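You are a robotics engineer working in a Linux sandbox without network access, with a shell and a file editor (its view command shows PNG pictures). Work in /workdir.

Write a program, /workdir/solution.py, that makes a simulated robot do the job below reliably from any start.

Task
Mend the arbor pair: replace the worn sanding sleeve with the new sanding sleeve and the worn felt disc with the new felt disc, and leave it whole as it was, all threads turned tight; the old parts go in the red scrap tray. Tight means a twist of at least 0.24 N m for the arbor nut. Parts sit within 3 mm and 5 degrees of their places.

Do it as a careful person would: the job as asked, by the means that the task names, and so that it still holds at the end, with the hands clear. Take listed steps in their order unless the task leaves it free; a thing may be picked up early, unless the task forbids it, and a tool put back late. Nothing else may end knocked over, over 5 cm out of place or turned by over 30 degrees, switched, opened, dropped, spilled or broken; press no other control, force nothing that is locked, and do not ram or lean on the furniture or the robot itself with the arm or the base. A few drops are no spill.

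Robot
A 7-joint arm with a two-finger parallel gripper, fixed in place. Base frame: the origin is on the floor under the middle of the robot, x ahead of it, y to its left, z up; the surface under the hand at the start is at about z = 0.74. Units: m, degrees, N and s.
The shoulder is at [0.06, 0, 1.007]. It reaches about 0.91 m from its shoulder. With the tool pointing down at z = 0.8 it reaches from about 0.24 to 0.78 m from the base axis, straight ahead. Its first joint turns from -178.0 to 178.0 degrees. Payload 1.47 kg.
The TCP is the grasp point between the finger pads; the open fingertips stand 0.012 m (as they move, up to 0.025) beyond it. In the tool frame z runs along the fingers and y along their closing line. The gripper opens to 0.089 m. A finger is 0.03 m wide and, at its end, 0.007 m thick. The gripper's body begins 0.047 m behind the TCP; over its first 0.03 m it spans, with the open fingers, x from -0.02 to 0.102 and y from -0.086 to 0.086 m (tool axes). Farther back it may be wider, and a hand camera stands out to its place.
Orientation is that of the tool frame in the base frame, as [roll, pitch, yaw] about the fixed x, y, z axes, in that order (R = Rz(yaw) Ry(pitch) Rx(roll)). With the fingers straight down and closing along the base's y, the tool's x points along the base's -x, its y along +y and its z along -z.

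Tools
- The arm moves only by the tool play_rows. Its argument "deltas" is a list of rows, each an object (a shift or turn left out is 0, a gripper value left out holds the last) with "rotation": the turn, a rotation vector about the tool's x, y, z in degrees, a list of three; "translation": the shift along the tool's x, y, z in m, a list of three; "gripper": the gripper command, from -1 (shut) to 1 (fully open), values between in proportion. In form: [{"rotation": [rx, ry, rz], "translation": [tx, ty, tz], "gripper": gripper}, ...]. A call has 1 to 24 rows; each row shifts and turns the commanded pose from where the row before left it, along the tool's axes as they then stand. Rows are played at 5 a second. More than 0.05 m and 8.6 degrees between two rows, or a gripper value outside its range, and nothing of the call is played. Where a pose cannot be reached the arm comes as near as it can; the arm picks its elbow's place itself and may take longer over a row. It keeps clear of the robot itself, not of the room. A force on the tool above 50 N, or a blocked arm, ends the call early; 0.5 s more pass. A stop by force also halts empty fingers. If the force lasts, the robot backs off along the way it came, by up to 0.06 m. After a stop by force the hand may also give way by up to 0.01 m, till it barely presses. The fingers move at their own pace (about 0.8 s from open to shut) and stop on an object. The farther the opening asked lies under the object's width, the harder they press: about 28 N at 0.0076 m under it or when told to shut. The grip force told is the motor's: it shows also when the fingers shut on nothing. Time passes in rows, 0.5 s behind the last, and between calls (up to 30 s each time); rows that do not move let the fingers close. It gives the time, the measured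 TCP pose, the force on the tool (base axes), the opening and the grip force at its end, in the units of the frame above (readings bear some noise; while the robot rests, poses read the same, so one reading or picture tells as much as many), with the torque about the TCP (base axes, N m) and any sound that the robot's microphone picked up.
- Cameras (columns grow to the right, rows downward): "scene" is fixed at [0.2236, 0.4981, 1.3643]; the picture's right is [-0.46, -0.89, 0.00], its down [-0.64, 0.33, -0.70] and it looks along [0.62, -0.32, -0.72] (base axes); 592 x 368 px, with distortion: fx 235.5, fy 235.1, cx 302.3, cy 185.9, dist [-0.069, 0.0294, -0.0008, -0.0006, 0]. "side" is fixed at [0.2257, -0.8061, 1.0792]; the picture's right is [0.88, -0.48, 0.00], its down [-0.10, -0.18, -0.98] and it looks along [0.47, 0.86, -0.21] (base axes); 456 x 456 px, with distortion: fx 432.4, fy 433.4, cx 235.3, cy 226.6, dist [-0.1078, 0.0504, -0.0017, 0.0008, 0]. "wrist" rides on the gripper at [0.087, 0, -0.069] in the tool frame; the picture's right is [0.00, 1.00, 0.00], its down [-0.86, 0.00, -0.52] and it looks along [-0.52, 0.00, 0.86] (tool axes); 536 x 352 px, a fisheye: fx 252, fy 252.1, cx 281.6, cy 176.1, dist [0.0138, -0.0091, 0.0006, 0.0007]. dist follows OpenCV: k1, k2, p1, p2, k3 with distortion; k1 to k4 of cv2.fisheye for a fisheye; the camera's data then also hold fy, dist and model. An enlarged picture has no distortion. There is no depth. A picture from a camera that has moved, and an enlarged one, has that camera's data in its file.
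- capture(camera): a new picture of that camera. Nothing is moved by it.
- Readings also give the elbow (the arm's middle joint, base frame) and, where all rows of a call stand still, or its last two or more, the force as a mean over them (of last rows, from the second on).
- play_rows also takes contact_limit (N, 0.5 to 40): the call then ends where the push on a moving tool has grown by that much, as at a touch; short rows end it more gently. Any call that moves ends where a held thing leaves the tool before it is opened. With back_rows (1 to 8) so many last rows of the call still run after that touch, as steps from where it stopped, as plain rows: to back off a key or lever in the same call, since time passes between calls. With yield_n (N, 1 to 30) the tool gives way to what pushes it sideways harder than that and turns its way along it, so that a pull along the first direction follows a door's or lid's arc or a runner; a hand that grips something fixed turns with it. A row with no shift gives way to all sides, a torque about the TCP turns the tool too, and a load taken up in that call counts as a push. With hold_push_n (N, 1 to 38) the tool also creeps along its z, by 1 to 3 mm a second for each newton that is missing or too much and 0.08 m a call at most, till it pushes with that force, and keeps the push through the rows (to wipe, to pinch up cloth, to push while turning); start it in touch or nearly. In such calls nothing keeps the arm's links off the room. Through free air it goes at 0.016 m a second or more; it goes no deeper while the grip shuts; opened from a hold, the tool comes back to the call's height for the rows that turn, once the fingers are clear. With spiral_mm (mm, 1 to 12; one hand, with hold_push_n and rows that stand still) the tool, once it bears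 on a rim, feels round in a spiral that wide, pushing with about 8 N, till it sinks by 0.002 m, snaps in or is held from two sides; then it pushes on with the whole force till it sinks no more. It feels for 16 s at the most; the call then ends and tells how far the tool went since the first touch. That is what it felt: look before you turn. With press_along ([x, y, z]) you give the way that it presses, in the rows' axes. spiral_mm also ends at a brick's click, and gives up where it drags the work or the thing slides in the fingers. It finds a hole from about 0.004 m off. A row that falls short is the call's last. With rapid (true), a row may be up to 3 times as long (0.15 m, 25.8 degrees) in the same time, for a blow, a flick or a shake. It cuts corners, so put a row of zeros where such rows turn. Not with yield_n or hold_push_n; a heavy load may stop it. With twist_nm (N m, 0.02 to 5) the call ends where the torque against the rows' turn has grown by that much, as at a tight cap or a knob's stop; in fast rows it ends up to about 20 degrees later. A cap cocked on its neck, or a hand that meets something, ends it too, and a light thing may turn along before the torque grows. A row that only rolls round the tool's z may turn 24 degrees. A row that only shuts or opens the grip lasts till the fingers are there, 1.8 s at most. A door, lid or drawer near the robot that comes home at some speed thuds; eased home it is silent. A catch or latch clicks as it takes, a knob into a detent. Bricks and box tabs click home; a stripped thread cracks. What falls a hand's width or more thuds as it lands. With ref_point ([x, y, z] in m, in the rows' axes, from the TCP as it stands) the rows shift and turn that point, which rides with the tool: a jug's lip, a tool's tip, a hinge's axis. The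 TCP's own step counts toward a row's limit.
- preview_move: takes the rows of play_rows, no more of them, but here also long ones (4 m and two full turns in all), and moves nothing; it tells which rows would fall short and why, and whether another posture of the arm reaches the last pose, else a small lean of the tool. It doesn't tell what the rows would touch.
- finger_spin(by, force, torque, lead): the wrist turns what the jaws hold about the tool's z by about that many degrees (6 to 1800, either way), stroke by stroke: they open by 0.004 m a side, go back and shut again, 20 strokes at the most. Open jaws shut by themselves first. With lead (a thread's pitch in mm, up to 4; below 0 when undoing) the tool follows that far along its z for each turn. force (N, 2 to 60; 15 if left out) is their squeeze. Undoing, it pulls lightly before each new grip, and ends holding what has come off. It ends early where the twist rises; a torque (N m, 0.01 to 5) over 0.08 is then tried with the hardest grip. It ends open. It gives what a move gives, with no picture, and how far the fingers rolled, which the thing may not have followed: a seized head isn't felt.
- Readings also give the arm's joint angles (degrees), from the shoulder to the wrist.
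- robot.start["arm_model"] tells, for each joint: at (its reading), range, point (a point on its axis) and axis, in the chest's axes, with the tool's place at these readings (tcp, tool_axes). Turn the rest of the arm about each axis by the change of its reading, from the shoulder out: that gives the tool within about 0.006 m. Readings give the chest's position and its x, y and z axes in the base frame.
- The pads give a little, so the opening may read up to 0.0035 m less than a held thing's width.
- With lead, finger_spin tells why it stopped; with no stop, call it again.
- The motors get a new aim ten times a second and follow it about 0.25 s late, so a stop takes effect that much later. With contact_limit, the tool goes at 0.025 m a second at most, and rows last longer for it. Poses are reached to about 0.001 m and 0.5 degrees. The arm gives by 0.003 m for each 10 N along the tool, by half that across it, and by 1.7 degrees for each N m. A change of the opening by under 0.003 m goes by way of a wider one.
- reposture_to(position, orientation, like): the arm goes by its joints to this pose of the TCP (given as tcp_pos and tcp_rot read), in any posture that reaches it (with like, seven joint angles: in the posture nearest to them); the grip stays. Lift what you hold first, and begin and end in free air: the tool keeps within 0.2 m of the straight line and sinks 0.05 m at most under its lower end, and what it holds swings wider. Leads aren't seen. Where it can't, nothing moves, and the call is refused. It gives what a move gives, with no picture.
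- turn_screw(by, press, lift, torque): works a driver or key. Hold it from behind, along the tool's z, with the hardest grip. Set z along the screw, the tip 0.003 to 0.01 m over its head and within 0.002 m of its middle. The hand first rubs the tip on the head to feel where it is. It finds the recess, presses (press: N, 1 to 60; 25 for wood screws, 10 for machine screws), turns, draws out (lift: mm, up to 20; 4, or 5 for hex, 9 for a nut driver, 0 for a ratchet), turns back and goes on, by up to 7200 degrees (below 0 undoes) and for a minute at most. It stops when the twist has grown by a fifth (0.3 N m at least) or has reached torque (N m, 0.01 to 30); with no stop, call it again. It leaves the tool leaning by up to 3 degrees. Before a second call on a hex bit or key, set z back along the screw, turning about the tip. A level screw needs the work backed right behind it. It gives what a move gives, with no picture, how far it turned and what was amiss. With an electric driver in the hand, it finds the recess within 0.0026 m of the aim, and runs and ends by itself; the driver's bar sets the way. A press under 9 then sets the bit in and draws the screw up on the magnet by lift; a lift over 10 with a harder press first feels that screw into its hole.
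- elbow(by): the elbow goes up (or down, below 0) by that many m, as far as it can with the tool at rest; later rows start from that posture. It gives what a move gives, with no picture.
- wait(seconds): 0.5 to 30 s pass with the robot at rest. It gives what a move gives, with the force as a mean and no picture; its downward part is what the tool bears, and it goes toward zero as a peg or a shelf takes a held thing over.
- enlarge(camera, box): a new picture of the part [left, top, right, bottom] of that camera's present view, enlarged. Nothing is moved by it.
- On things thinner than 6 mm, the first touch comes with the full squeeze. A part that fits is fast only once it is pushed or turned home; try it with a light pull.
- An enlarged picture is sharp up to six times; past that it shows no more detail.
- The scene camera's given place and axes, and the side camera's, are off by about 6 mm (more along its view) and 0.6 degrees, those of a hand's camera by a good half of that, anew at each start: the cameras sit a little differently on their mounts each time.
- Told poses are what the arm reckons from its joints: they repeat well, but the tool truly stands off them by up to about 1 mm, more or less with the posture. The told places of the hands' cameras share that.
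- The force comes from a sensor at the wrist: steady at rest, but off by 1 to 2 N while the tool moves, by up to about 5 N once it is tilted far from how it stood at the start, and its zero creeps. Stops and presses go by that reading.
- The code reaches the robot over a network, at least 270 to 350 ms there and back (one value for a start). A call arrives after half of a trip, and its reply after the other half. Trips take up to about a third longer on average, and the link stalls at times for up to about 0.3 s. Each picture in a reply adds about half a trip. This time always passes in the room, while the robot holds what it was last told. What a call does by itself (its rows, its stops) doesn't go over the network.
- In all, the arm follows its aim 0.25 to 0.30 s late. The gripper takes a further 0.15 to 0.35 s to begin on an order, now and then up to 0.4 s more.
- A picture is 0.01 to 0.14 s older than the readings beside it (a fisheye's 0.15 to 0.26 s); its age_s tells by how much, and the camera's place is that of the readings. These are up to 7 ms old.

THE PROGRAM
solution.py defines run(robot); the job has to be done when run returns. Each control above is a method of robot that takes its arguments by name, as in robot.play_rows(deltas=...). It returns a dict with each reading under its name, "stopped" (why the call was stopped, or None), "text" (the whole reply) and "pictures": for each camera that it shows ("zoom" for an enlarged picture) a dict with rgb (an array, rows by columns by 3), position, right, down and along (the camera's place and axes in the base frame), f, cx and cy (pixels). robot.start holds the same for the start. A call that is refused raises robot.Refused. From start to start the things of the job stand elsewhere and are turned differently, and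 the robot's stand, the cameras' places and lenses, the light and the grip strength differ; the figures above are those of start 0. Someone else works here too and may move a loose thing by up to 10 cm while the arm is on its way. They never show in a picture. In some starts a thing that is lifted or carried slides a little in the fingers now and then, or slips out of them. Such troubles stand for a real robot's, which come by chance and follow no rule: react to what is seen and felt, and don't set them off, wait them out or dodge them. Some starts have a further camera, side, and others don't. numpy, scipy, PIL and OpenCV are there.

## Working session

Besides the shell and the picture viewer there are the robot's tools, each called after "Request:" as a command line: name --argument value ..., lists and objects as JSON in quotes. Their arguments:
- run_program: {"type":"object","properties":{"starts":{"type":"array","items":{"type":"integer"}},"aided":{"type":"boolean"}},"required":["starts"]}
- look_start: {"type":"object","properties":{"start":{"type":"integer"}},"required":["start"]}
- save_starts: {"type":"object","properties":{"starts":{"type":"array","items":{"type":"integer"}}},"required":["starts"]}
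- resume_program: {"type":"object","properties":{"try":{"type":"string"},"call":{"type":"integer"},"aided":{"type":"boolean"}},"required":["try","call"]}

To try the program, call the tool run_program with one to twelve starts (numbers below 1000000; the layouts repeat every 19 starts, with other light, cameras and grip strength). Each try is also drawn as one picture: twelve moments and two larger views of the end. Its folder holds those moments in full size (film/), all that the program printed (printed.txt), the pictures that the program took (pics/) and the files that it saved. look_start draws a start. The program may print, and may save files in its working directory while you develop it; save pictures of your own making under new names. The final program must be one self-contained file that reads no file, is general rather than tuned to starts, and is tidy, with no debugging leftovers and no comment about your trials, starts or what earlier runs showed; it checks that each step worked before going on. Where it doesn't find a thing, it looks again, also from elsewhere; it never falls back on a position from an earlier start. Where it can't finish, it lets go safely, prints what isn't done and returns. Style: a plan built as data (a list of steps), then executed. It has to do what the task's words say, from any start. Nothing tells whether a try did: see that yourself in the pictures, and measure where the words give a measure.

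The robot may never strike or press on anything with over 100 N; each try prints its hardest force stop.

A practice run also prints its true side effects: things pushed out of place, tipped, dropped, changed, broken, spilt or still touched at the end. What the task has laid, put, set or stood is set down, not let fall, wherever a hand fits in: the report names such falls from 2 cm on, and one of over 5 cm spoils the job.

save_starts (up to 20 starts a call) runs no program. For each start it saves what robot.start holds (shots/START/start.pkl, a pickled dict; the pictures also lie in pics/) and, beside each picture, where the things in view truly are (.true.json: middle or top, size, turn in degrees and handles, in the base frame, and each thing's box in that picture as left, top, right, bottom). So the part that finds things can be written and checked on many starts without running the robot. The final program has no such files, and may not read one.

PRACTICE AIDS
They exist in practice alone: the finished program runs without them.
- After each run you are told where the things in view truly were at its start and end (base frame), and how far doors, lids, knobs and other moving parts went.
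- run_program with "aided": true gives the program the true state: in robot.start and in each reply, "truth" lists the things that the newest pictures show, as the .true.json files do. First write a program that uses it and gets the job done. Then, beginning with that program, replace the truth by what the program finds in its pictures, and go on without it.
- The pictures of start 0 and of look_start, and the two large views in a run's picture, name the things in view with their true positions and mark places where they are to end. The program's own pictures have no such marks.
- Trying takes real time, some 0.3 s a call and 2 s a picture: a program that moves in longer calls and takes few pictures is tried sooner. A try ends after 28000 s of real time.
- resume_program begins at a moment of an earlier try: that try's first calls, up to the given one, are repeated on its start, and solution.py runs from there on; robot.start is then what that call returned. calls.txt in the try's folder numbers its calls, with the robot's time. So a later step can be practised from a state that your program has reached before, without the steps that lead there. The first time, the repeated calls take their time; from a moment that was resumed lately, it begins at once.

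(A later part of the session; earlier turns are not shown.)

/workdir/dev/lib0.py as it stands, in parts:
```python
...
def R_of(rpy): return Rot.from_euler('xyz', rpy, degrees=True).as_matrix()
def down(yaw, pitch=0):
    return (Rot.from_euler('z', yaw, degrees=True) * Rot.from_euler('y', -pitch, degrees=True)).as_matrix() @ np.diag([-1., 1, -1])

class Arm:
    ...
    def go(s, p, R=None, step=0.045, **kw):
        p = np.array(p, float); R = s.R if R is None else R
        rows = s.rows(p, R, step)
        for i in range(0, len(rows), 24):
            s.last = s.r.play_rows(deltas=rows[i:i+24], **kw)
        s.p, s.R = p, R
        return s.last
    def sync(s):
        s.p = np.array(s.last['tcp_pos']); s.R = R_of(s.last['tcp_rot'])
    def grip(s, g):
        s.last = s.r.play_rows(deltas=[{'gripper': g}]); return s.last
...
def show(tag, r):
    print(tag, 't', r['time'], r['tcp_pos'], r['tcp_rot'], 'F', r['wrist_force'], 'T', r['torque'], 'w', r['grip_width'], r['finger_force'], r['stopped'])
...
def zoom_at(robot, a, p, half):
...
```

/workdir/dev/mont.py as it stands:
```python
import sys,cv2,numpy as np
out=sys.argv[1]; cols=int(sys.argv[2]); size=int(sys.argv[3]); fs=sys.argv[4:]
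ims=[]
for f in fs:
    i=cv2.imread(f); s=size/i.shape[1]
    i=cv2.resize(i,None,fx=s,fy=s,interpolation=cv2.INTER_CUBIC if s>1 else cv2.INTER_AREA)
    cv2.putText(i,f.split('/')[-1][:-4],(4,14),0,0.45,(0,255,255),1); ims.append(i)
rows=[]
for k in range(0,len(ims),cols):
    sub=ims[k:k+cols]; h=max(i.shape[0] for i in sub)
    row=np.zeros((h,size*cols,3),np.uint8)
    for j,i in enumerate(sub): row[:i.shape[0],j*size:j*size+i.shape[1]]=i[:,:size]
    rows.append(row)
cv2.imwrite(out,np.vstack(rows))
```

```bash
cd /workdir; grep -v END runs/006_start0/printed.txt | cut -c1-150
```

```text
at nut t 14.7 [0.7103, 0.0794, 0.8527] [180.0, -0.2, -120.0] F [-0.1, 0.2, -0.2] T [-0.03, -0.02, 0.0] w 0.05 0.1 None
grip t 17.0 [0.7101, 0.0798, 0.8528] [179.9, -0.2, -120.0] F [-2.8, 0.4, 1.1] T [0.02, -0.02, 0.01] w 0.034 27.6 None
[6.0, 43.3, 1.5, 73.4, -1.2, 63.6, 127.6]
  brk t 18.9 [0.71, 0.0798, 0.8528] [179.9, -0.2, -118.0] F [0.6, 0.0, 0.6] T [0.07, 0.02, -0.05] w 0.034 28.2 None
  brk t 20.1 [0.7101, 0.0798, 0.8528] [179.9, -0.2, -115.9] F [-0.2, 0.2, 2.8] T [0.04, 0.05, -0.03] w 0.034 28.3 None
  brk t 21.2 [0.7101, 0.0798, 0.8528] [179.8, -0.2, -113.8] F [-1.3, 0.3, 3.2] T [0.02, -0.05, -0.05] w 0.034 28.5 None
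  brk t 22.4 [0.7101, 0.0798, 0.8528] [179.8, -0.2, -112.0] F [-3.0, -0.1, 4.3] T [0.03, -0.07, -0.04] w 0.034 28.2 None
  brk t 23.6 [0.71, 0.0798, 0.8528] [179.8, -0.1, -109.9] F [-0.4, 0.4, 3.2] T [-0.04, 0.12, -0.04] w 0.034 28.2 None
  brk t 24.7 [0.71, 0.0798, 0.8528] [179.8, -0.1, -108.1] F [-1.5, 0.1, 3.6] T [-0.01, -0.05, -0.03] w 0.034 27.5 None
  brk t 25.8 [0.71, 0.0798, 0.8528] [179.8, -0.1, -106.1] F [-2.6, -0.1, 4.5] T [0.02, 0.03, -0.03] w 0.034 27.9 None
  brk t 27.0 [0.71, 0.0798, 0.8528] [179.8, -0.1, -104.0] F [-0.5, 0.4, 2.7] T [0.04, 0.0, -0.03] w 0.034 28.3 None
stroke t 29.9 [0.71, 0.0796, 0.8538] [179.9, 0.1, 119.9] F [0.1, 0.1, 1.6] T [0.03, 0.06, -0.04] w 0.034 28.2 None
[-19.7, 51.0, 42.8, 72.4, -34.4, 69.2, -95.8]
  grip t 36.5 [0.7098, 0.0796, 0.853] [-179.9, -0.1, -119.8] F [1.1, -0.1, 0.2] T [0.02, 0.06, 0.0] w 0.034 27.9 None
stroke t 39.5 [0.7098, 0.08, 0.8541] [179.9, 0.0, 120.2] F [-1.7, -0.6, 2.1] T [0.05, -0.14, 0.02] w 0.034 27.8 None
  grip t 46.4 [0.7098, 0.0798, 0.8537] [-179.9, -0.2, -119.8] F [3.1, -0.3, 0.0] T [-0.02, -0.07, -0.01] w 0.034 27.8 None
stroke t 49.5 [0.7099, 0.0797, 0.8546] [179.9, 0.1, 120.0] F [-0.4, 0.2, -0.1] T [-0.02, 0.02, -0.03] w 0.034 27.6 None
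  grip t 56.8 [0.7097, 0.0798, 0.8546] [-179.7, -0.1, -119.8] F [0.5, -0.3, 0.0] T [0.0, -0.01, 0.0] w 0.034 27.8 None
stroke t 59.7 [0.7097, 0.08, 0.8557] [-180.0, 0.0, 120.1] F [-1.1, 0.3, 0.0] T [0.03, -0.08, 0.02] w 0.034 28.5 None
  grip t 66.6 [0.7097, 0.0795, 0.8557] [179.9, -0.4, -119.8] F [0.9, -0.3, 0.2] T [-0.01, -0.02, 0.0] w 0.034 27.8 None
stroke t 69.6 [0.7097, 0.0799, 0.8566] [179.9, 0.1, 119.9] F [0.9, 1.8, -0.1] T [0.05, -0.01, 0.01] w 0.034 27.7 None
  grip t 76.0 [0.7097, 0.0795, 0.8564] [180.0, -0.1, -119.8] F [0.6, 0.0, 0.0] T [-0.04, 0.0, -0.01] w 0.034 27.8 None
stroke t 79.0 [0.7097, 0.0801, 0.8572] [180.0, 0.2, 120.2] F [-0.5, 0.3, -0.2] T [0.02, -0.03, 0.01] w 0.034 27.8 None
  grip t 86.1 [0.7099, 0.0799, 0.8571] [179.9, 0.0, -120.0] F [2.1, -0.7, 0.1] T [-0.03, -0.02, 0.0] w 0.034 28.4 None
stroke t 89.0 [0.7099, 0.08, 0.8582] [179.9, 0.2, 120.3] F [-0.8, -0.3, 0.4] T [0.02, -0.01, -0.02] w 0.034 27.8 None
  grip t 95.9 [0.7099, 0.08, 0.8586] [-180.0, -0.2, -119.8] F [0.8, -0.5, -0.2] T [0.02, -0.01, 0.0] w 0.034 27.6 None
stroke t 99.0 [0.71, 0.0797, 0.8597] [179.9, 0.1, 120.2] F [-0.7, 0.1, -0.2] T [0.02, 0.0, -0.04] w 0.034 27.4 None
  grip t 105.2 [0.71, 0.0799, 0.8595] [-179.8, -0.2, -120.0] F [1.4, -0.4, 0.0] T [0.01, 0.03, 0.01] w 0.034 28.1 None
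stroke t 108.2 [0.7098, 0.0799, 0.8602] [-180.0, 0.1, 120.4] F [-0.3, -0.1, -0.3] T [0.04, -0.02, 0.01] w 0.034 27.6 None
  grip t 114.2 [0.7098, 0.0795, 0.8607] [179.8, 0.0, -120.1] F [0.0, 0.0, -0.2] T [0.0, 0.0, -0.01] w 0.034 28.3 None
stroke t 117.2 [0.7097, 0.0798, 0.861] [-180.0, 0.1, 120.1] F [0.0, 0.3, 0.2] T [-0.02, -0.03, -0.01] w 0.034 28.0 None
  grip t 124.0 [0.7098, 0.0796, 0.8617] [180.0, -0.1, -120.0] F [0.2, -0.2, -0.2] T [0.02, 0.03, -0.01] w 0.034 28.1 None
stroke t 126.9 [0.7098, 0.0796, 0.8618] [-180.0, 0.1, 120.3] F [-0.2, 0.3, -0.1] T [0.04, -0.01, 0.0] w 0.034 27.8 None
   T arbor nut [0.71, 0.08, 0.842] 29.0 0 [0.835, 0.85] [0.034, 0.034, 0.015]
   T arbor nut [0.71, -0.06, 0.827] -90.0 0 [0.82, 0.835] [0.034, 0.034, 0.015]
pull t 129.0 [0.7096, 0.0794, 0.8657] [-180.0, 0.1, 120.1] F [0.0, 0.0, -1.0] T [0.01, 0.0, 0.0] w 0.034 27.7 None
lifted t 134.8 [0.7098, 0.0796, 0.8997] [179.9, 0.0, -95.6] F [-0.2, 0.0, -1.2] T [0.0, -0.03, -0.01] w 0.034 28.0 None
put t 141.0 [0.5797, -0.0301, 0.7671] [-180.0, -0.4, -90.4] F [-0.1, -0.1, 0.0] T [0.03, 0.01, 0.0] w 0.034 27.5 stopped in row 6: the force on the to
at spacer t 152.6 [0.711, 0.0801, 0.8412] [-179.9, -0.4, -90.4] F [0.0, -0.3, -0.2] T [0.04, 0.0, 0.0] w 0.0459 0.1 None
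grip t 155.2 [0.7103, 0.0796, 0.8412] [-179.9, -0.3, -90.4] F [0.3, 0.4, 1.4] T [0.03, 0.03, -0.02] w 0.0299 28.4 None
lifted t 157.4 [0.7103, 0.0796, 0.8993] [-180.0, -0.4, -90.4] F [0.1, 0.1, -0.9] T [-0.02, 0.02, -0.01] w 0.0299 27.6 None
put t 163.8 [0.5792, -0.1105, 0.7671] [-180.0, -0.4, -90.4] F [0.2, 0.1, 0.4] T [0.03, 0.0, -0.01] w 0.0299 28.2 stopped in row 6: the force on the to
at flange t 177.6 [0.7107, 0.0788, 0.8311] [180.0, -0.2, -90.3] F [0.0, -0.3, 0.0] T [0.04, 0.0, -0.01] w 0.066 0.1 None
grip t 181.0 [0.7104, 0.079, 0.831] [179.9, -0.3, -90.4] F [0.7, -0.2, 1.7] T [0.01, 0.05, -0.01] w 0.05 27.9 None
lifted t 183.4 [0.71, 0.0799, 0.8994] [180.0, -0.3, -90.3] F [0.1, -0.1, -0.4] T [0.01, 0.01, -0.01] w 0.05 27.9 None
put t 190.1 [0.4998, -0.03, 0.765] [179.9, -0.3, -90.3] F [0.2, -0.1, 0.1] T [0.01, 0.03, -0.01] w 0.05 27.5 stopped in row 6: the force on the tool c
at sleeve t 203.7 [0.7097, 0.0795, 0.8108] [179.9, -0.3, -90.3] F [-0.1, -0.1, -0.1] T [0.01, -0.02, -0.02] w 0.066 0.1 None
grip t 206.0 [0.7098, 0.0794, 0.8111] [-180.0, -0.3, -90.4] F [0.1, 0.0, -0.2] T [-0.01, 0.01, 0.0] w 0.049 27.3 None
lifted t 208.7 [0.7098, 0.0801, 0.8994] [179.9, -0.3, -90.3] F [0.1, 0.1, -0.6] T [-0.01, 0.02, -0.01] w 0.0483 26.5 None
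put t 217.0 [0.6854, -0.3285, 0.7871] [-180.0, -0.2, -90.4] F [0.1, -0.1, 0.5] T [0.02, -0.02, -0.01] w 0.0483 27.1 stopped in row 6: the force on the
at sleeve t 236.5 [0.5981, 0.0944, 0.7803] [179.9, -0.2, -90.3] F [0.1, -0.4, -0.3] T [0.05, 0.02, -0.01] w 0.0663 0.1 None
grip t 238.8 [0.5983, 0.0948, 0.7805] [-180.0, -0.2, -90.3] F [0.1, -0.4, 0.0] T [0.04, 0.02, 0.0] w 0.049 26.4 None
lifted t 242.1 [0.5982, 0.0952, 0.8969] [180.0, -0.2, -90.4] F [0.2, 0.1, -0.6] T [-0.02, 0.03, 0.0] w 0.049 27.1 None
  fine 0 [1.1 0.6 2.6] [ 0.2  0.2 -0.2]
  fine 1 [-0.3 -0.6 -2.8] [ 0.   0.2 -0.1]
thread sleeve t 251.3 [0.7098, 0.0797, 0.8085] [179.8, -0.1, -89.9] F [1.0, -0.7, 1.1] T [-0.01, -0.06, 0.0] w 0.049 26.6 stopped in row 13: the force
   left -0.002600000000000019
at flange t 263.2 [0.4984, -0.0298, 0.7646] [179.7, -0.1, -89.9] F [-0.4, -0.4, -0.7] T [0.05, -0.05, 0.01] w 0.0666 0.2 None
grip t 265.6 [0.4984, -0.03, 0.7651] [179.9, -0.1, -89.9] F [0.1, -0.2, 0.0] T [0.04, 0.02, 0.0] w 0.05 27.9 None
lifted t 269.3 [0.4987, -0.0303, 0.9004] [179.9, -0.1, -89.9] F [-0.1, -0.1, -0.8] T [0.0, -0.01, 0.0] w 0.05 27.9 None
  fine 0 [0.  0.3 0.1] [-0.  -0.3 -0.1]
  fine 1 [0.  0.4 0.2] [-0.2  0.1  0.3]
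thread flange t 278.8 [0.7105, 0.0792, 0.8308] [179.8, -0.1, -90.4] F [-0.7, -0.9, 0.4] T [-0.03, 0.0, -0.01] w 0.05 28.1 stopped in row 12: the force
   left 0.00019999999999993287
at spacer t 290.1 [0.5797, -0.1099, 0.7678] [-180.0, -0.1, -90.3] F [-0.4, 0.4, 0.2] T [-0.05, -0.06, -0.01] w 0.0459 0.1 None
grip t 291.9 [0.579, -0.11, 0.7673] [-180.0, -0.1, -90.3] F [-0.3, 0.0, -0.2] T [0.0, -0.05, 0.0] w 0.0299 27.4 None
lifted t 295.6 [0.5788, -0.1096, 0.8997] [-180.0, -0.1, -90.4] F [-0.1, 0.2, -1.2] T [-0.03, 0.0, 0.0] w 0.0299 27.8 None
  fine 0 [ 0.7 -0.2  0.9] [ 0.1  0.1 -0.1]
  fine 1 [-0.5 -0.7 -0.2] [ 0.1  0.1 -0.1]
thread spacer t 306.6 [0.7101, 0.0801, 0.8411] [-179.9, -0.1, -89.9] F [-0.1, -0.1, 0.5] T [0.02, -0.01, 0.0] w 0.0299 27.6 stopped in row 11: the for
   left 0.0005714285714285838
at nut t 317.3 [0.5795, -0.0297, 0.766] [179.8, 0.2, -90.0] F [0.3, 0.2, -0.1] T [-0.03, 0.04, -0.01] w 0.05 0.1 None
grip t 319.6 [0.5794, -0.0298, 0.7662] [179.9, 0.2, -90.0] F [-0.2, 0.2, 0.0] T [-0.03, 0.03, -0.01] w 0.034 28.4 None
lifted t 323.4 [0.5801, -0.0304, 0.9008] [179.9, 0.1, -90.0] F [0.1, 0.2, -1.2] T [-0.04, 0.02, 0.0] w 0.034 27.9 None
  fine 0 [ 0.3 -0.7 -0.4] [ 0.4 -0.1 -0.2]
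  fine 1 [-0.3  0.4  0.1] [-0.3 -0.3  0.4]
thread nut t 335.1 [0.7101, 0.0795, 0.8611] [179.8, 0.3, 125.6] F [0.8, -0.4, -0.1] T [-0.09, 0.07, -0.01] w 0.034 28.5 stopped in row 7: the force on
   left 0.008857142857142876
   T arbor nut [0.71, 0.08, 0.842] 33.0 0 [0.835, 0.85] [0.034, 0.034, 0.015]
   T arbor nut [0.71, -0.06, 0.827] -90.0 0 [0.82, 0.835] [0.034, 0.034, 0.015]
first t 339.6 [0.71, 0.0801, 0.86] [-179.9, 0.1, -114.4] F [0.3, -1.0, 2.0] T [0.0, 0.05, 0.01] w 0.034 27.6 None
   T arbor nut [0.71, 0.08, 0.841] 153.0 0 [0.834, 0.849] [0.034, 0.034, 0.015]
   T arbor nut [0.71, -0.06, 0.827] -90.0 0 [0.82, 0.835] [0.034, 0.034, 0.015]
  grip t 346.2 [0.7097, 0.0801, 0.8587] [179.7, 0.0, 125.7] F [-0.1, -0.2, 0.0] T [-0.01, 0.05, 0.0] w 0.034 11.1 None
stroke t 349.1 [0.7099, 0.0794, 0.8576] [-179.9, -0.1, -114.5] F [-1.5, -2.2, -0.3] T [-0.04, 0.0, 0.02] w 0.034 10.3 None
   T arbor nut [0.71, 0.08, 0.84] -87.0 0 [0.833, 0.848] [0.034, 0.034, 0.015]
   T arbor nut [0.71, -0.06, 0.827] -90.0 0 [0.82, 0.835] [0.034, 0.034, 0.015]
  grip t 355.9 [0.7099, 0.0798, 0.858] [180.0, -0.1, 125.8] F [-2.2, -1.5, 0.5] T [0.0, 0.06, 0.02] w 0.034 11.1 None
stroke t 359.1 [0.7101, 0.0796, 0.8568] [-179.8, 0.0, -114.6] F [-1.7, -2.1, -0.6] T [-0.07, 0.01, 0.04] w 0.034 10.6 None
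  grip t 365.8 [0.7096, 0.0801, 0.8568] [179.9, 0.1, 125.7] F [0.1, -0.1, -0.4] T [0.01, 0.05, -0.01] w 0.034 10.9 None
stroke t 368.8 [0.71, 0.0794, 0.8557] [-179.9, 0.0, -114.3] F [-1.2, -2.2, -0.2] T [-0.02, 0.04, -0.02] w 0.034 10.8 None
  grip t 375.1 [0.7099, 0.0799, 0.856] [179.9, 0.1, 125.8] F [-0.1, -0.3, -0.5] T [0.01, 0.02, -0.01] w 0.034 10.6 None
stroke t 378.0 [0.7097, 0.0795, 0.8549] [-179.9, 0.0, -114.5] F [-1.2, -2.5, -0.1] T [0.01, 0.07, 0.03] w 0.034 11.0 None
   T arbor nut [0.71, 0.08, 0.837] -88.0 0 [0.83, 0.845] [0.034, 0.034, 0.015]
   T arbor nut [0.71, -0.06, 0.827] -90.0 0 [0.82, 0.835] [0.034, 0.034, 0.015]
  grip t 385.6 [0.7095, 0.0804, 0.855] [179.8, 0.1, 125.9] F [0.1, -0.3, -0.3] T [0.02, 0.02, -0.01] w 0.034 10.6 None
stroke t 389.0 [0.7096, 0.0791, 0.8537] [-179.8, -0.2, -114.3] F [-1.2, -1.9, -0.2] T [-0.02, 0.07, -0.02] w 0.034 10.6 None
  grip t 395.4 [0.7096, 0.0804, 0.8543] [180.0, 0.0, 125.8] F [0.0, -0.2, -0.3] T [-0.02, 0.04, 0.0] w 0.034 11.4 None
stroke t 398.8 [0.7096, 0.0794, 0.8533] [-179.7, -0.1, -114.3] F [-1.2, -2.2, 0.8] T [-0.01, 0.06, 0.0] w 0.034 10.7 None
  grip t 405.5 [0.7099, 0.0797, 0.8527] [179.8, 0.0, 125.9] F [-1.9, -1.6, 0.1] T [-0.01, 0.05, 0.01] w 0.034 10.8 None
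stroke t 408.6 [0.71, 0.0796, 0.8515] [-180.0, 0.1, -114.5] F [-2.0, -2.4, -0.5] T [0.01, 0.03, 0.03] w 0.034 10.0 None
   T arbor nut [0.71, 0.08, 0.834] -88.0 0 [0.827, 0.842] [0.034, 0.034, 0.015]
   T arbor nut [0.71, -0.06, 0.827] -90.0 0 [0.82, 0.835] [0.034, 0.034, 0.015]
  grip t 415.8 [0.7099, 0.08, 0.8517] [179.7, 0.0, 125.7] F [0.4, 0.1, -0.5] T [-0.01, 0.03, -0.04] w 0.034 10.9 None
stroke t 418.7 [0.7095, 0.0795, 0.8504] [-179.8, -0.1, -114.4] F [-1.3, -2.1, 0.1] T [-0.02, 0.06, 0.03] w 0.034 10.7 None
  grip t 425.0 [0.7098, 0.0803, 0.8503] [179.9, 0.1, 125.8] F [0.2, -0.3, -0.3] T [0.02, 0.04, 0.01] w 0.0337 10.9 None
stroke t 426.3 [0.7095, 0.0805, 0.8499] [179.9, 0.1, 105.8] F [-0.1, 0.9, 0.1] T [0.02, 0.03, -0.18] w 0.0333 10.9 stopped in row 3: the torque grew b
  tight t 429.1 [0.7096, 0.0804, 0.8498] [179.9, 0.0, 104.7] F [0.5, 0.2, -0.4] T [-0.02, 0.04, 0.08] w 0.0333 26.3 None
  tight t 430.2 [0.7097, 0.0803, 0.8497] [180.0, 0.0, 103.0] F [1.3, -0.3, -0.4] T [0.03, -0.08, 0.24] w 0.0326 25.8 None
  tight t 432.1 [0.7097, 0.0804, 0.8497] [180.0, 0.0, 100.6] F [-1.7, -1.2, -0.5] T [0.12, -0.11, 0.13] w 0.0326 25.9 None
  tight t 433.3 [0.7097, 0.0805, 0.8497] [-180.0, 0.0, 99.1] F [1.6, -0.4, -0.4] T [0.01, 0.32, 0.25] w 0.0326 25.3 None
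  tight t 434.8 [0.7098, 0.0805, 0.8497] [180.0, 0.0, 97.0] F [0.8, -0.6, -0.7] T [0.03, 0.31, 0.36] w 0.0326 25.7 None
  tight t 435.9 [0.7098, 0.0805, 0.8497] [-179.9, 0.0, 95.2] F [-1.7, -0.4, -0.4] T [0.01, -0.17, 0.37] w 0.0326 25.4 None
  tight t 437.1 [0.7098, 0.0805, 0.8497] [-179.9, 0.0, 92.9] F [-1.2, -1.0, -0.3] T [0.04, -0.08, 0.44] w 0.0326 25.6 None
   T arbor nut [0.71, 0.08, 0.833] -12.0 0 [0.826, 0.841] [0.034, 0.034, 0.015]
   T arbor nut [0.71, -0.06, 0.827] -90.0 0 [0.82, 0.835] [0.034, 0.034, 0.015]
   T new sanding sleeve [0.71, 0.08, 0.787] -90.0 0 [0.768, 0.806] [0.05, 0.05, 0.038]
   T new felt disc [0.779, 0.243, 0.748] 67.0 0 [0.74, 0.756] [0.058, 0.058, 0.016]
   T waxed felt disc [0.71, -0.06, 0.804] -90.0 0 [0.796, 0.812] [0.058, 0.058, 0.016]
   T flange [0.71, 0.081, 0.81] -93.0 0 [0.806, 0.814] [0.05, 0.05, 0.008]
   T brass spacer [0.71, 0.08, 0.82] -92.0 0 [0.814, 0.826] [0.03, 0.03, 0.012]
   T flange [0.71, -0.06, 0.816] -90.0 0 [0.812, 0.82] [0.05, 0.05, 0.008]
   T brass spacer [0.71, -0.06, 0.79] -90.0 0 [0.784, 0.796] [0.03, 0.03, 0.012]
   T arbor nut [0.71, 0.08, 0.833] -12.0 0 [0.826, 0.841] [0.034, 0.034, 0.015]
   T arbor nut [0.71, -0.06, 0.827] -90.0 0 [0.82, 0.835] [0.034, 0.034, 0.015]
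   T worn sanding sleeve [0.686, -0.328, 0.763] -88.0 0 [0.744, 0.782] [0.05, 0.05, 0.038]
   T worn felt disc [0.71, -0.06, 0.776] -90.0 0 [0.768, 0.784] [0.058, 0.058, 0.016]
   T arbor scrap None -98.0 None None [0.164, 0.114]
   T leaflet [0.93, -0.124, 0.873] -100.0 0 [0.74, 1.005] [0.42, 0.193, 0.265]
   T red scrap tray [0.693, -0.288, 0.76] -98.0 0 [0.74, 0.78] [0.17, 0.12, 0.04]
```

```bash
cd /workdir; P=runs/006_start0/pics; ls $P/*zoom.png | wc -l; python3 dev/mont.py dev/m.png 5 360 $(ls $P/*zoom.png | head -25)
```

```text
25
```

View /workdir/dev/m.png

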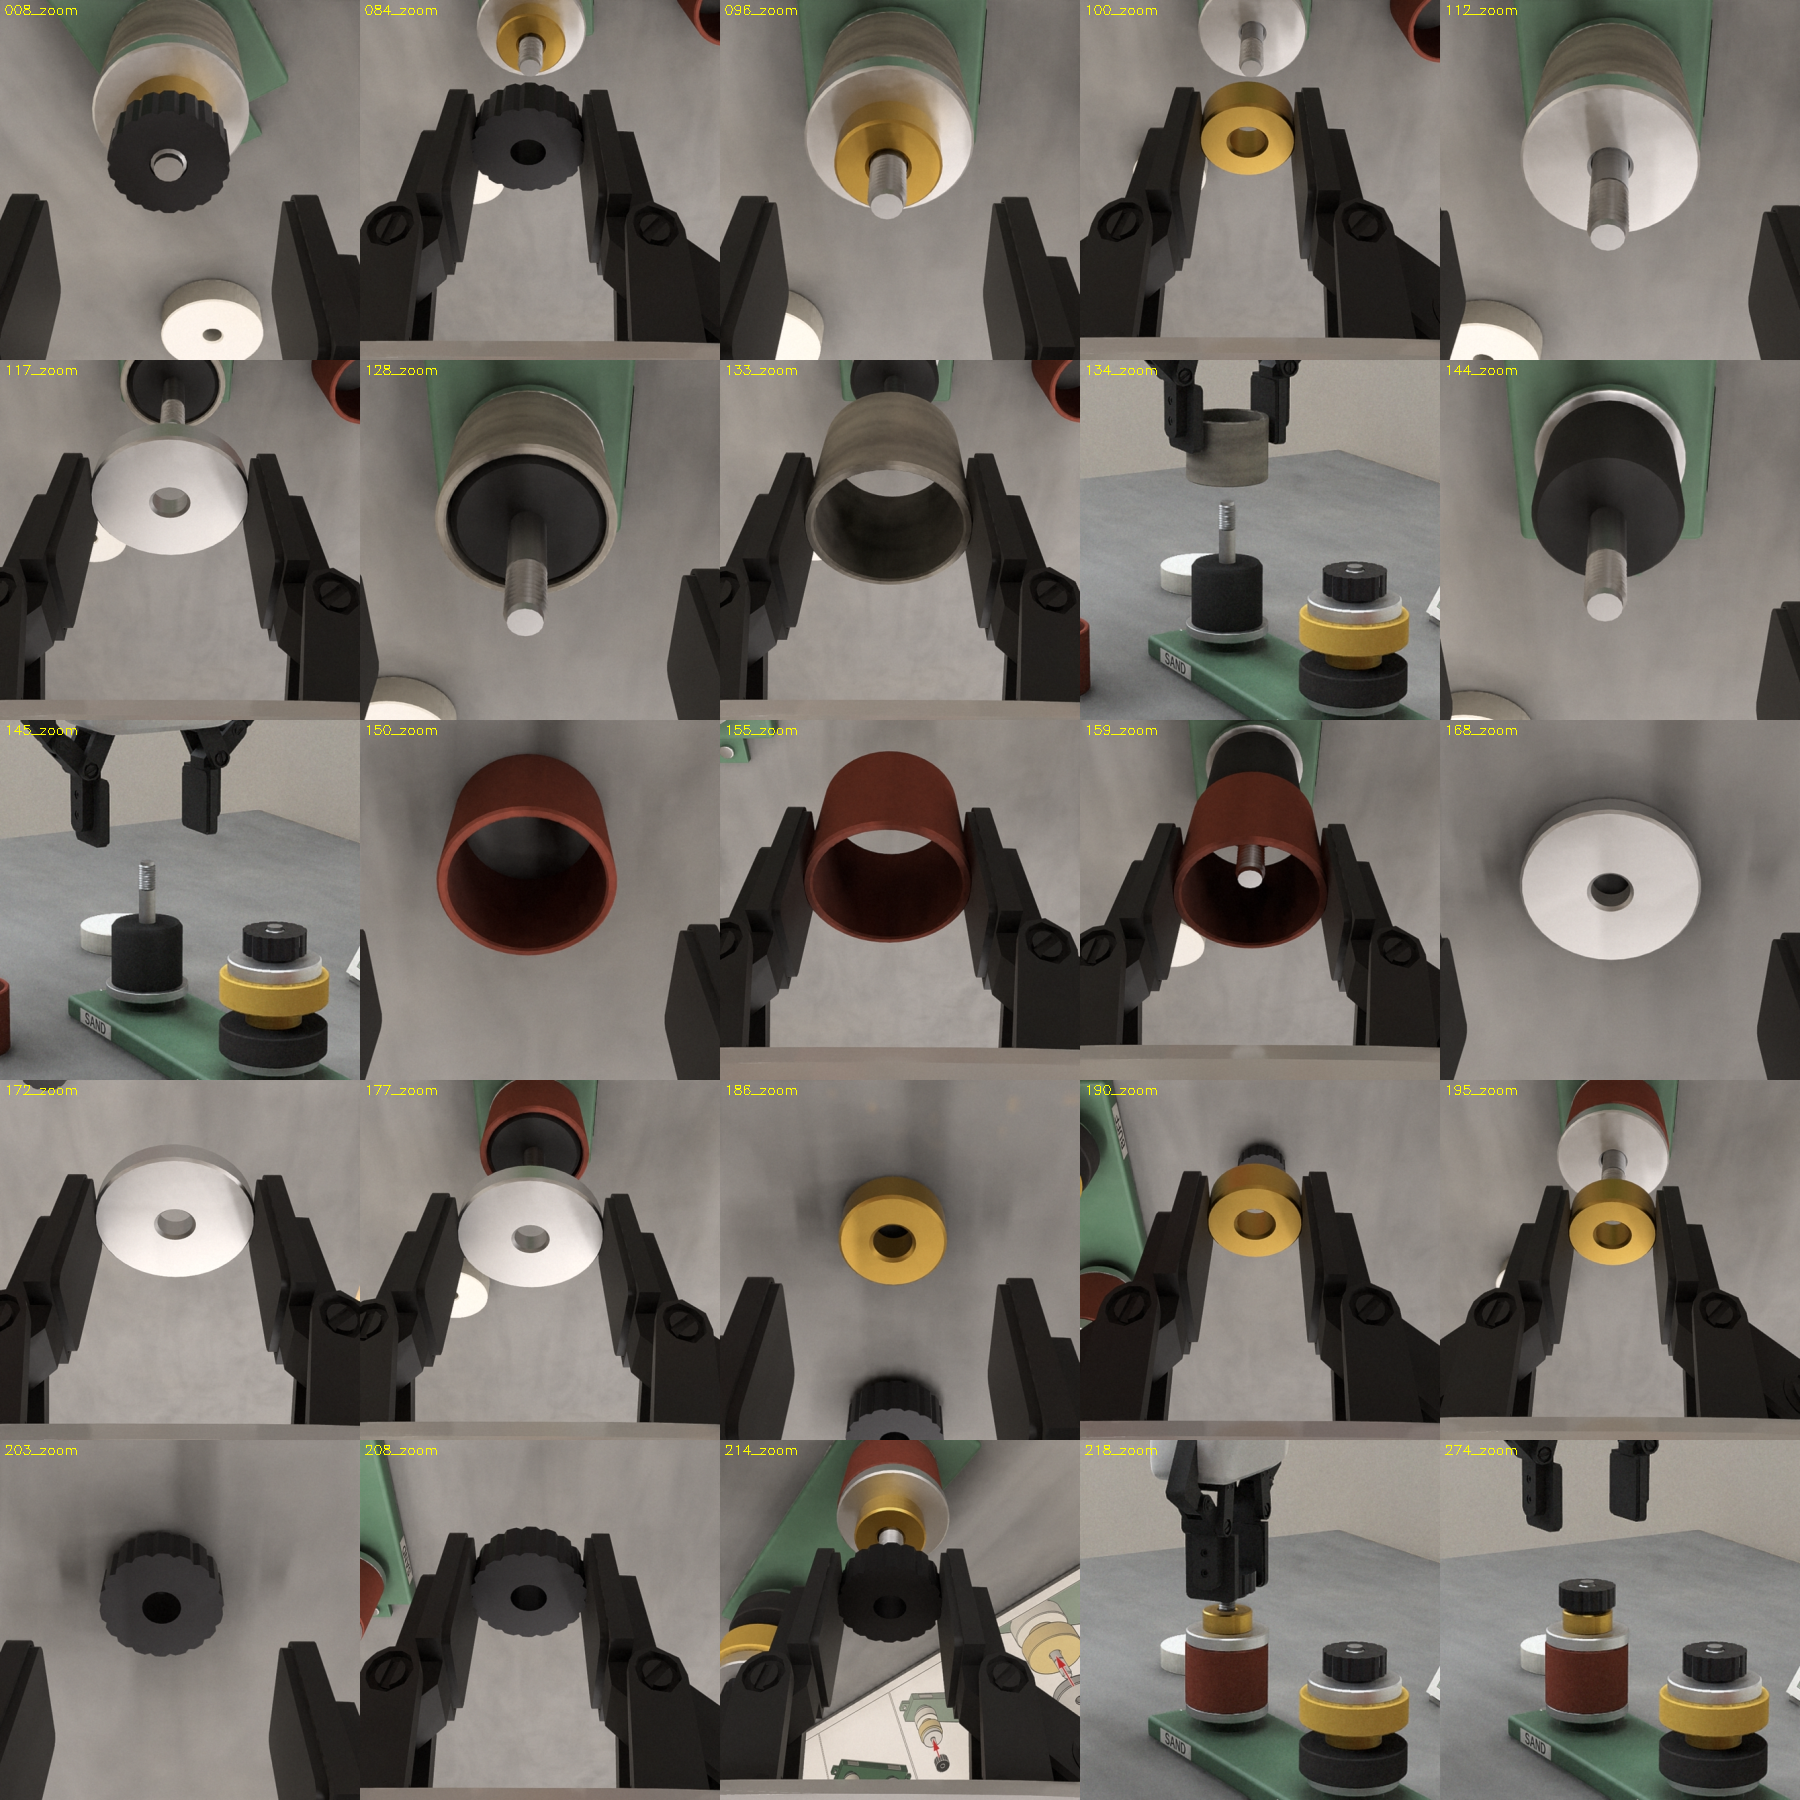

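```bash
cd /workdir; python3 -c "
import pickle,numpy as np,sys
sys.path.insert(0,'dev'); from lib0 import *
np.set_printoptions(precision=4,suppress=True,linewidth=200)
for s in range(0,19,2):
    d=pickle.load(open(f'shots/{s}/start.pkl','rb')); c=d['pictures']['wrist']; R=R_of(d['tcp_rot'])
    print(s,R.T@(c['position']-d['tcp_pos']),R.T@c['along'],R.T@c['right'],c['f'],c['fy'],c['cx'],c['cy'],c['dist'])
"
cat dev/lib0.py > solution.py; cat >> solution.py <<'EOF'

def run(robot):
    a = Arm(robot)
    T = {}
    def note(r):
        t = r['truth']; t = t['things'] if isinstance(t, dict) else t
        for x in t: T[x['name'] + (str(round(x['centre'][2], 3)) if x['name'] in ('arbor nut', 'flange', 'brass spacer') else '')] = x
        return t
    note(robot.start)
    log = []
    def keep(tag, r):
        for k, p in r['pictures'].items(): log.append(dict(tag=tag, pic=p, truth=note(r), reading={k: v for k, v in a.last.items() if k not in ('pictures', 'truth', 'text')}))
    S = np.array(T['arbor nut0.833']['centre'][:2]); B = np.array(T['arbor nut0.827']['centre'][:2])
    sh = np.array([0.06, 0])
    def az(p): return np.degrees(np.arctan2(*(np.array(p[:2]) - sh)[::-1]))
    def polar(r, t): return sh + r * np.array([np.cos(np.radians(t)), np.sin(np.radians(t))])
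    def still(): a.last = robot.play_rows(deltas=[{}, {}])
    t0 = az(a.p)
    p = [*polar(0.42, t0), 1.15]
    a.last = robot.reposture_to(position=p, orientation=[180, 0, float((t0 + 90 + 360) % 360 - 180)], like=[t0, -10, 0, 110, 0, 80, 90]); a.sync()
    cur = t0
    for t in ([-85, -55, -25, 5] if t0 < -40 else [5, -25, -55, -85]):
        for u in np.linspace(cur, t, int(abs(t - cur) // 40) + 2)[1:]: a.go([*polar(0.48, u), 1.15], down(u + 90))
        cur = t; still(); keep('survey', robot.capture(camera='wrist'))
    for u in np.linspace(cur, az(S), int(abs(az(S) - cur) // 40) + 2)[1:]: a.go([*polar(0.48, u), 1.12], down(u + 90))
    a.go([*polar(0.48, az(S)), 0.98])
    a.go([*S, 0.98]); still(); keep('near', robot.capture(camera='wrist'))
    for xy, top, views in [(S, 0.842, [(90, 0.11), (50, 0.05), (140, 0.05), (230, 0.05), (140, 0.09)]), (B, 0.836, [(90, 0.06)])]:
        for rel, h in views:
            a.go([*xy, top + h], down(az(xy) + rel)); still(); keep('cal', zoom_at(robot, a, [*xy, top - 0.01], 0.04))
    a.grip(-1); a.go([*B, 0.87]); a.go([*B, 0.855], step=0.002, contact_limit=2); show('touch', a.last); a.sync()
    a.go([*B, 0.95]); a.grip(1)
    c = np.array(T['arbor scrap']['top'][:2]); a.go([*c, 0.93], down(az(c) + 90)); still(); keep('tray', robot.capture(camera='wrist'))
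    pickle.dump(dict(log=log, T=T), open('log.pkl', 'wb'))
EOF
```

```text
0 [ 0.0872 -0.0001 -0.0684] [-0.5171 -0.0003  0.8559] [0.0019 1.     0.0015] 252.0 252.1 281.6 176.1 [ 0.0138 -0.0091  0.0006  0.0007]
2 [ 0.087  -0.     -0.0682] [-0.516   0.0001  0.8566] [0.0007 1.     0.0003] 252.0 252.1 281.6 176.1 [ 0.0138 -0.0091  0.0006  0.0007]
4 [ 0.0874  0.0001 -0.0684] [-0.5181  0.0004  0.8553] [ 0.      1.     -0.0004] 252.0 252.1 281.6 176.1 [ 0.0138 -0.0091  0.0006  0.0007]
6 [ 0.0871 -0.0004 -0.0682] [-0.5169  0.0021  0.856 ] [ 0.0012  1.     -0.0017] 252.0 252.1 281.6 176.1 [ 0.0138 -0.0091  0.0006  0.0007]
8 [ 0.0865 -0.0001 -0.0685] [-0.5161  0.0008  0.8566] [-0.0002  1.     -0.001 ] 252.0 252.1 281.6 176.1 [ 0.0138 -0.0091  0.0006  0.0007]
10 [ 0.0868 -0.0005 -0.0683] [-0.5169  0.0002  0.856 ] [-0.0003  1.     -0.0004] 252.0 252.1 281.6 176.1 [ 0.0138 -0.0091  0.0006  0.0007]
12 [ 0.0868 -0.0001 -0.0683] [-0.5165  0.0007  0.8563] [-0.0008  1.     -0.0013] 252.0 252.1 281.6 176.1 [ 0.0138 -0.0091  0.0006  0.0007]
14 [ 0.0867 -0.0002 -0.0685] [-0.5171  0.0016  0.8559] [ 0.0013  1.     -0.0011] 252.0 252.1 281.6 176.1 [ 0.0138 -0.0091  0.0006  0.0007]
16 [ 0.0867 -0.0001 -0.0685] [-0.5178 -0.0012  0.8555] [-0.0015  1.      0.0006] 252.0 252.1 281.6 176.1 [ 0.0138 -0.0091  0.0006  0.0007]
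18 [ 0.0864 -0.0003 -0.0683] [-0.516  -0.0006  0.8566] [-0.001  1.    -0.   ] 252.0 252.1 281.6 176.1 [ 0.0138 -0.0091  0.0006  0.0007]
```

Request:
run_program --starts '[1,3,5,15]' --aided true

```text
start 1: the program ran to its end; ended at 77 s after 46 calls; force stops 0; side effects: none; picture: runs/007_start1/film.png
truly, at the start (base frame, m): new sanding sleeve middle [0.408, 0.263, 0.759], turned -8.0 degrees; new felt disc middle [0.63, 0.085, 0.748], turned 84.0 degrees; waxed felt disc middle [0.56, -0.16, 0.804], turned -90.0 degrees; flange middle [0.56, -0.02, 0.81], turned -90.0 degrees; brass spacer middle [0.56, -0.02, 0.82], turned -90.0 degrees; flange middle [0.56, -0.16, 0.816], turned -90.0 degrees; brass spacer middle [0.56, -0.16, 0.79], turned -90.0 degrees; arbor nut middle [0.56, -0.02, 0.833], turned -90.0 degrees; arbor nut middle [0.56, -0.16, 0.827], turned -90.0 degrees; worn sanding sleeve middle [0.56, -0.02, 0.787], turned -90.0 degrees; worn felt disc middle [0.56, -0.16, 0.776], turned -90.0 degrees; arbor scrap top [0.468, -0.33, 0.744], turned -67.0 degrees
truly, at the end (base frame, m): new sanding sleeve middle [0.408, 0.263, 0.759], turned -8.0 degrees; new felt disc middle [0.63, 0.085, 0.748], turned 84.0 degrees; waxed felt disc middle [0.56, -0.16, 0.804], turned -90.0 degrees; flange middle [0.56, -0.02, 0.81], turned -90.0 degrees; brass spacer middle [0.56, -0.02, 0.82], turned -90.0 degrees; flange middle [0.56, -0.16, 0.816], turned -90.0 degrees; brass spacer middle [0.56, -0.16, 0.79], turned -90.0 degrees; arbor nut middle [0.56, -0.02, 0.833], turned -90.0 degrees; arbor nut middle [0.56, -0.16, 0.827], turned -90.0 degrees; worn sanding sleeve middle [0.56, -0.02, 0.787], turned -90.0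 degrees; worn felt disc middle [0.56, -0.16, 0.776], turned -90.0 degrees; arbor scrap top [0.468, -0.33, 0.744], turned -67.0 degrees; red scrap tray middle [0.468, -0.33, 0.76], turned -67.0 degrees
touch t 67.8 [0.5588, -0.1598, 0.8613] [180.0, 0.1, -107.7] F [-0.4, 0.0, 1.1] T [0.01, 0.01, 0.0] w 0.0 22.5 stopped in row 5: the force on the tool changed by as much as was asked; the commanded pose now lies on the row's line, as far along as the tool got

start 3: the program ran to its end; ended at 63 s after 45 calls; force stops 0; side effects: none; picture: runs/007_start3/film.png
truly, at the start (base frame, m): new sanding sleeve middle [0.474, -0.252, 0.759], turned 148.0 degrees; new felt disc middle [0.649, -0.44, 0.748], turned -102.0 degrees; waxed felt disc middle [0.424, -0.509, 0.804], turned -135.0 degrees; flange middle [0.523, -0.41, 0.81], turned -135.0 degrees; brass spacer middle [0.523, -0.41, 0.82], turned -135.0 degrees; flange middle [0.424, -0.509, 0.816], turned -135.0 degrees; arbor nut middle [0.523, -0.41, 0.833], turned -135.0 degrees; arbor nut middle [0.424, -0.509, 0.827], turned -135.0 degrees; worn sanding sleeve middle [0.523, -0.41, 0.787], turned -135.0 degrees; worn felt disc middle [0.424, -0.509, 0.776], turned -135.0 degrees; arbor scrap top [0.339, -0.669, 0.744], turned -118.0 degrees
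truly, at the end (base frame, m): new sanding sleeve middle [0.474, -0.252, 0.759], turned 148.0 degrees; new felt disc middle [0.649, -0.44, 0.748], turned -102.0 degrees; waxed felt disc middle [0.424, -0.509, 0.804], turned -135.0 degrees; flange middle [0.523, -0.41, 0.81], turned -135.0 degrees; brass spacer middle [0.523, -0.41, 0.82], turned -135.0 degrees; flange middle [0.424, -0.509, 0.816], turned -135.0 degrees; arbor nut middle [0.523, -0.41, 0.833], turned -135.0 degrees; arbor nut middle [0.424, -0.509, 0.827], turned -135.0 degrees; worn sanding sleeve middle [0.523, -0.41, 0.787], turned -135.0 degrees; worn felt disc middle [0.424, -0.509, 0.776], turned -135.0 degrees; arbor scrap top [0.339, -0.669, 0.744], turned -118.0 degrees; red scrap tray middle [0.339, -0.669, 0.76], turned -118.0 degrees; leaflet middle [0.648, -0.683, 0.873], turned -132.0 degrees
touch t 55.8 [0.4258, -0.507, 0.8615] [179.9, 0.3, -144.3] F [-0.3, 0.0, 0.5] T [0.04, -0.01, 0.0] w 0.0 20.4 stopped in row 8: the force on the tool changed by as much as was asked; the commanded pose now lies on the row's line, as far along as the tool got

start 5: the program ran to its end; ended at 70 s after 46 calls; force stops 0; side effects: none; picture: runs/007_start5/film.png
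truly, at the start (base frame, m): new sanding sleeve middle [0.447, 0.009, 0.759], turned -62.0 degrees; new felt disc middle [0.525, 0.282, 0.748], turned -93.0 degrees; waxed felt disc middle [0.56, -0.06, 0.804], turned -90.0 degrees; flange middle [0.56, 0.08, 0.81], turned -90.0 degrees; brass spacer middle [0.56, 0.08, 0.82], turned -90.0 degrees; flange middle [0.56, -0.06, 0.816], turned -90.0 degrees; brass spacer middle [0.56, -0.06, 0.79], turned -90.0 degrees; arbor nut middle [0.56, 0.08, 0.833], turned -90.0 degrees; arbor nut middle [0.56, -0.06, 0.827], turned -90.0 degrees; worn sanding sleeve middle [0.56, 0.08, 0.787], turned -90.0 degrees; worn felt disc middle [0.56, -0.06, 0.776], turned -90.0 degrees; arbor scrap top [0.463, -0.25, 0.744], turned -82.0 degrees; red scrap tray middle [0.463, -0.25, 0.76], turned -82.0 degrees
truly, at the end (base frame, m): new sanding sleeve middle [0.447, 0.009, 0.759], turned -62.0 degrees; new felt disc middle [0.525, 0.282, 0.748], turned -93.0 degrees; waxed felt disc middle [0.56, -0.06, 0.804], turned -90.0 degrees; flange middle [0.56, 0.08, 0.81], turned -90.0 degrees; brass spacer middle [0.56, 0.08, 0.82], turned -90.0 degrees; flange middle [0.56, -0.06, 0.816], turned -90.0 degrees; brass spacer middle [0.56, -0.06, 0.79], turned -90.0 degrees; arbor nut middle [0.56, 0.08, 0.833], turned -90.0 degrees; arbor nut middle [0.56, -0.06, 0.827], turned -90.0 degrees; worn sanding sleeve middle [0.56, 0.08, 0.787], turned -90.0 degrees; worn felt disc middle [0.56, -0.06, 0.776], turned -90.0 degrees; arbor scrap top [0.463, -0.25, 0.744], turned -82.0 degrees; red scrap tray middle [0.463, -0.25, 0.76], turned -82.0 degrees; leaflet middle [0.755, 0.024, 0.873], turned -91.0 degrees
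touch t 62.4 [0.5598, -0.061, 0.8605] [179.8, 0.0, -96.6] F [-0.4, 0.2, 0.5] T [-0.04, 0.02, -0.01] w 0.0 20.2 stopped in row 7: the force on the tool changed by as much as was asked; the commanded pose now lies on the row's line, as far along as the tool got

start 15: the program ran to its end; ended at 66 s after 44 calls; force stops 0; side effects: none; picture: runs/007_start15/film.png
truly, at the start (base frame, m): new sanding sleeve middle [0.728, -0.388, 0.759], turned -171.0 degrees; new felt disc middle [0.528, -0.31, 0.748], turned -40.0 degrees; waxed felt disc middle [0.424, -0.58, 0.804], turned -135.0 degrees; flange middle [0.523, -0.481, 0.81], turned -135.0 degrees; brass spacer middle [0.523, -0.481, 0.82], turned -135.0 degrees; flange middle [0.424, -0.58, 0.816], turned -135.0 degrees; arbor nut middle [0.523, -0.481, 0.833], turned -135.0 degrees; arbor nut middle [0.424, -0.58, 0.827], turned -135.0 degrees; worn sanding sleeve middle [0.523, -0.481, 0.787], turned -135.0 degrees; worn felt disc middle [0.424, -0.58, 0.776], turned -135.0 degrees; arbor scrap top [0.224, -0.709, 0.744], turned -104.0 degrees
truly, at the end (base frame, m): new sanding sleeve middle [0.728, -0.388, 0.759], turned -171.0 degrees; new felt disc middle [0.528, -0.31, 0.748], turned -40.0 degrees; waxed felt disc middle [0.424, -0.58, 0.804], turned -135.0 degrees; flange middle [0.523, -0.481, 0.81], turned -135.0 degrees; brass spacer middle [0.523, -0.481, 0.82], turned -135.0 degrees; flange middle [0.424, -0.58, 0.816], turned -135.0 degrees; arbor nut middle [0.523, -0.481, 0.833], turned -135.0 degrees; arbor nut middle [0.424, -0.58, 0.827], turned -135.0 degrees; worn sanding sleeve middle [0.523, -0.481, 0.787], turned -135.0 degrees; worn felt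 disc middle [0.424, -0.58, 0.776], turned -135.0 degrees; arbor scrap top [0.224, -0.709, 0.744], turned -104.0 degrees; red scrap tray middle [0.224, -0.709, 0.76], turned -104.0 degrees; leaflet middle [0.59, -0.743, 0.873], turned -131.0 degrees
touch t 59.1 [0.4224, -0.5812, 0.8617] [-179.9, 0.2, -147.9] F [0.2, 0.7, 0.3] T [-0.03, 0.05, 0.0] w 0.0 22.3 stopped in row 7: the force on the tool changed by as much as was asked; the commanded pose now lies on the row's line, as far along as the tool got
```

```bash
cd /workdir; ls runs; ls runs/*start15
```

```text
002_start0
003_start0
004_start0
005_start0
006_start0
007_start1
007_start15
007_start3
007_start5
calls.txt
film
film.png
log.pkl
pics
printed.txt
solution.py
```

```bash
cd /workdir; python3 -c "
import pickle,numpy as np,sys,cv2
sys.path.insert(0,'dev'); from lib0 import *
np.set_printoptions(precision=4,suppress=True,linewidth=200)
rows=[]
for s in (1,3,5,15):
    L=pickle.load(open(f'runs/007_start{s}/log.pkl','rb'))['log']
    for e in L:
        c=e['pic']; d=e['reading']; R=R_of(d['tcp_rot'])
        if s==3: print(e['tag'],R.T@(c['position']-d['tcp_pos']),R.T@c['along'],R.T@c['right'],d['joint angles'])
    rows.append(np.hstack([cv2.resize(e['pic']['rgb'][...,::-1],(335,220),interpolation=cv2.INTER_AREA) for e in L if e['tag']!='cal']))
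cv2.imwrite('dev/m.png',np.vstack(rows))
"
```

```text
survey [ 0.0868  0.0001 -0.0687] [-0.5177  0.0004  0.8555] [-0.0001  1.     -0.0007] [-88.3, 3.2, 3.3, 82.9, 0.1, 94.2, 90.1]
survey [ 0.0869 -0.     -0.0684] [-0.5179 -0.0003  0.8554] [-0.0013  1.     -0.0004] [-69.7, 3.2, 15.4, 82.8, -0.7, 94.3, 90.8]
survey [ 0.0871  0.0001 -0.0689] [-0.5169 -0.0001  0.856 ] [-0.0001  1.     -0.    ] [-51.9, 3.3, 28.2, 82.9, -1.4, 94.2, 91.1]
survey [ 0.0868  0.0002 -0.0686] [-0.5171 -0.0013  0.856 ] [-0.0005  1.      0.0012] [-33.3, 4.0, 40.7, 82.5, -2.6, 94.3, 92.2]
near [ 0.0865  0.0001 -0.069 ] [-0.5164  0.0002  0.8563] [ 0.0002  1.     -0.0001] [-52.2, 30.4, 15.4, 74.0, -7.8, 76.5, 94.6]
cal [ 0.0868  0.     -0.0687] [-0.5167  0.0003  0.8562] [-0.      1.0001 -0.0003] [-52.2, 30.9, 14.9, 77.9, -7.8, 72.2, 94.7]
cal [ 0.0869  0.0001 -0.0687] [-0.5167 -0.0001  0.8562] [0.0005 1.0001 0.0004] [-48.3, 32.9, 9.2, 84.1, -5.3, 63.5, 132.9]
cal [ 0.0867  0.0001 -0.0685] [-0.5172 -0.0004  0.8559] [-0.0012  1.0001 -0.0003] [-59.0, 34.7, 23.7, 83.7, -14.4, 64.7, 48.7]
cal [ 0.0864  0.0001 -0.0684] [-0.5166 -0.0005  0.8562] [-0.0006  1.      0.0002] [-70.4, 39.0, 40.2, 83.1, -26.0, 67.4, -35.2]
cal [ 0.0869  0.0002 -0.0687] [-0.5172 -0.0004  0.8558] [-0.001   1.     -0.0001] [-59.2, 32.6, 24.4, 80.6, -13.5, 69.4, 47.9]
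cal [ 0.0869 -0.0001 -0.0684] [-0.5169 -0.0009  0.856 ] [-0.0003  1.      0.0009] [-62.3, 34.3, 10.8, 81.5, -6.4, 64.9, 93.7]
tray [ 0.0868  0.     -0.0687] [-0.5182 -0.001   0.8552] [-0.0013  1.      0.0005] [-66.0, 60.6, 3.3, 29.8, -2.7, 89.3, 90.3]
```

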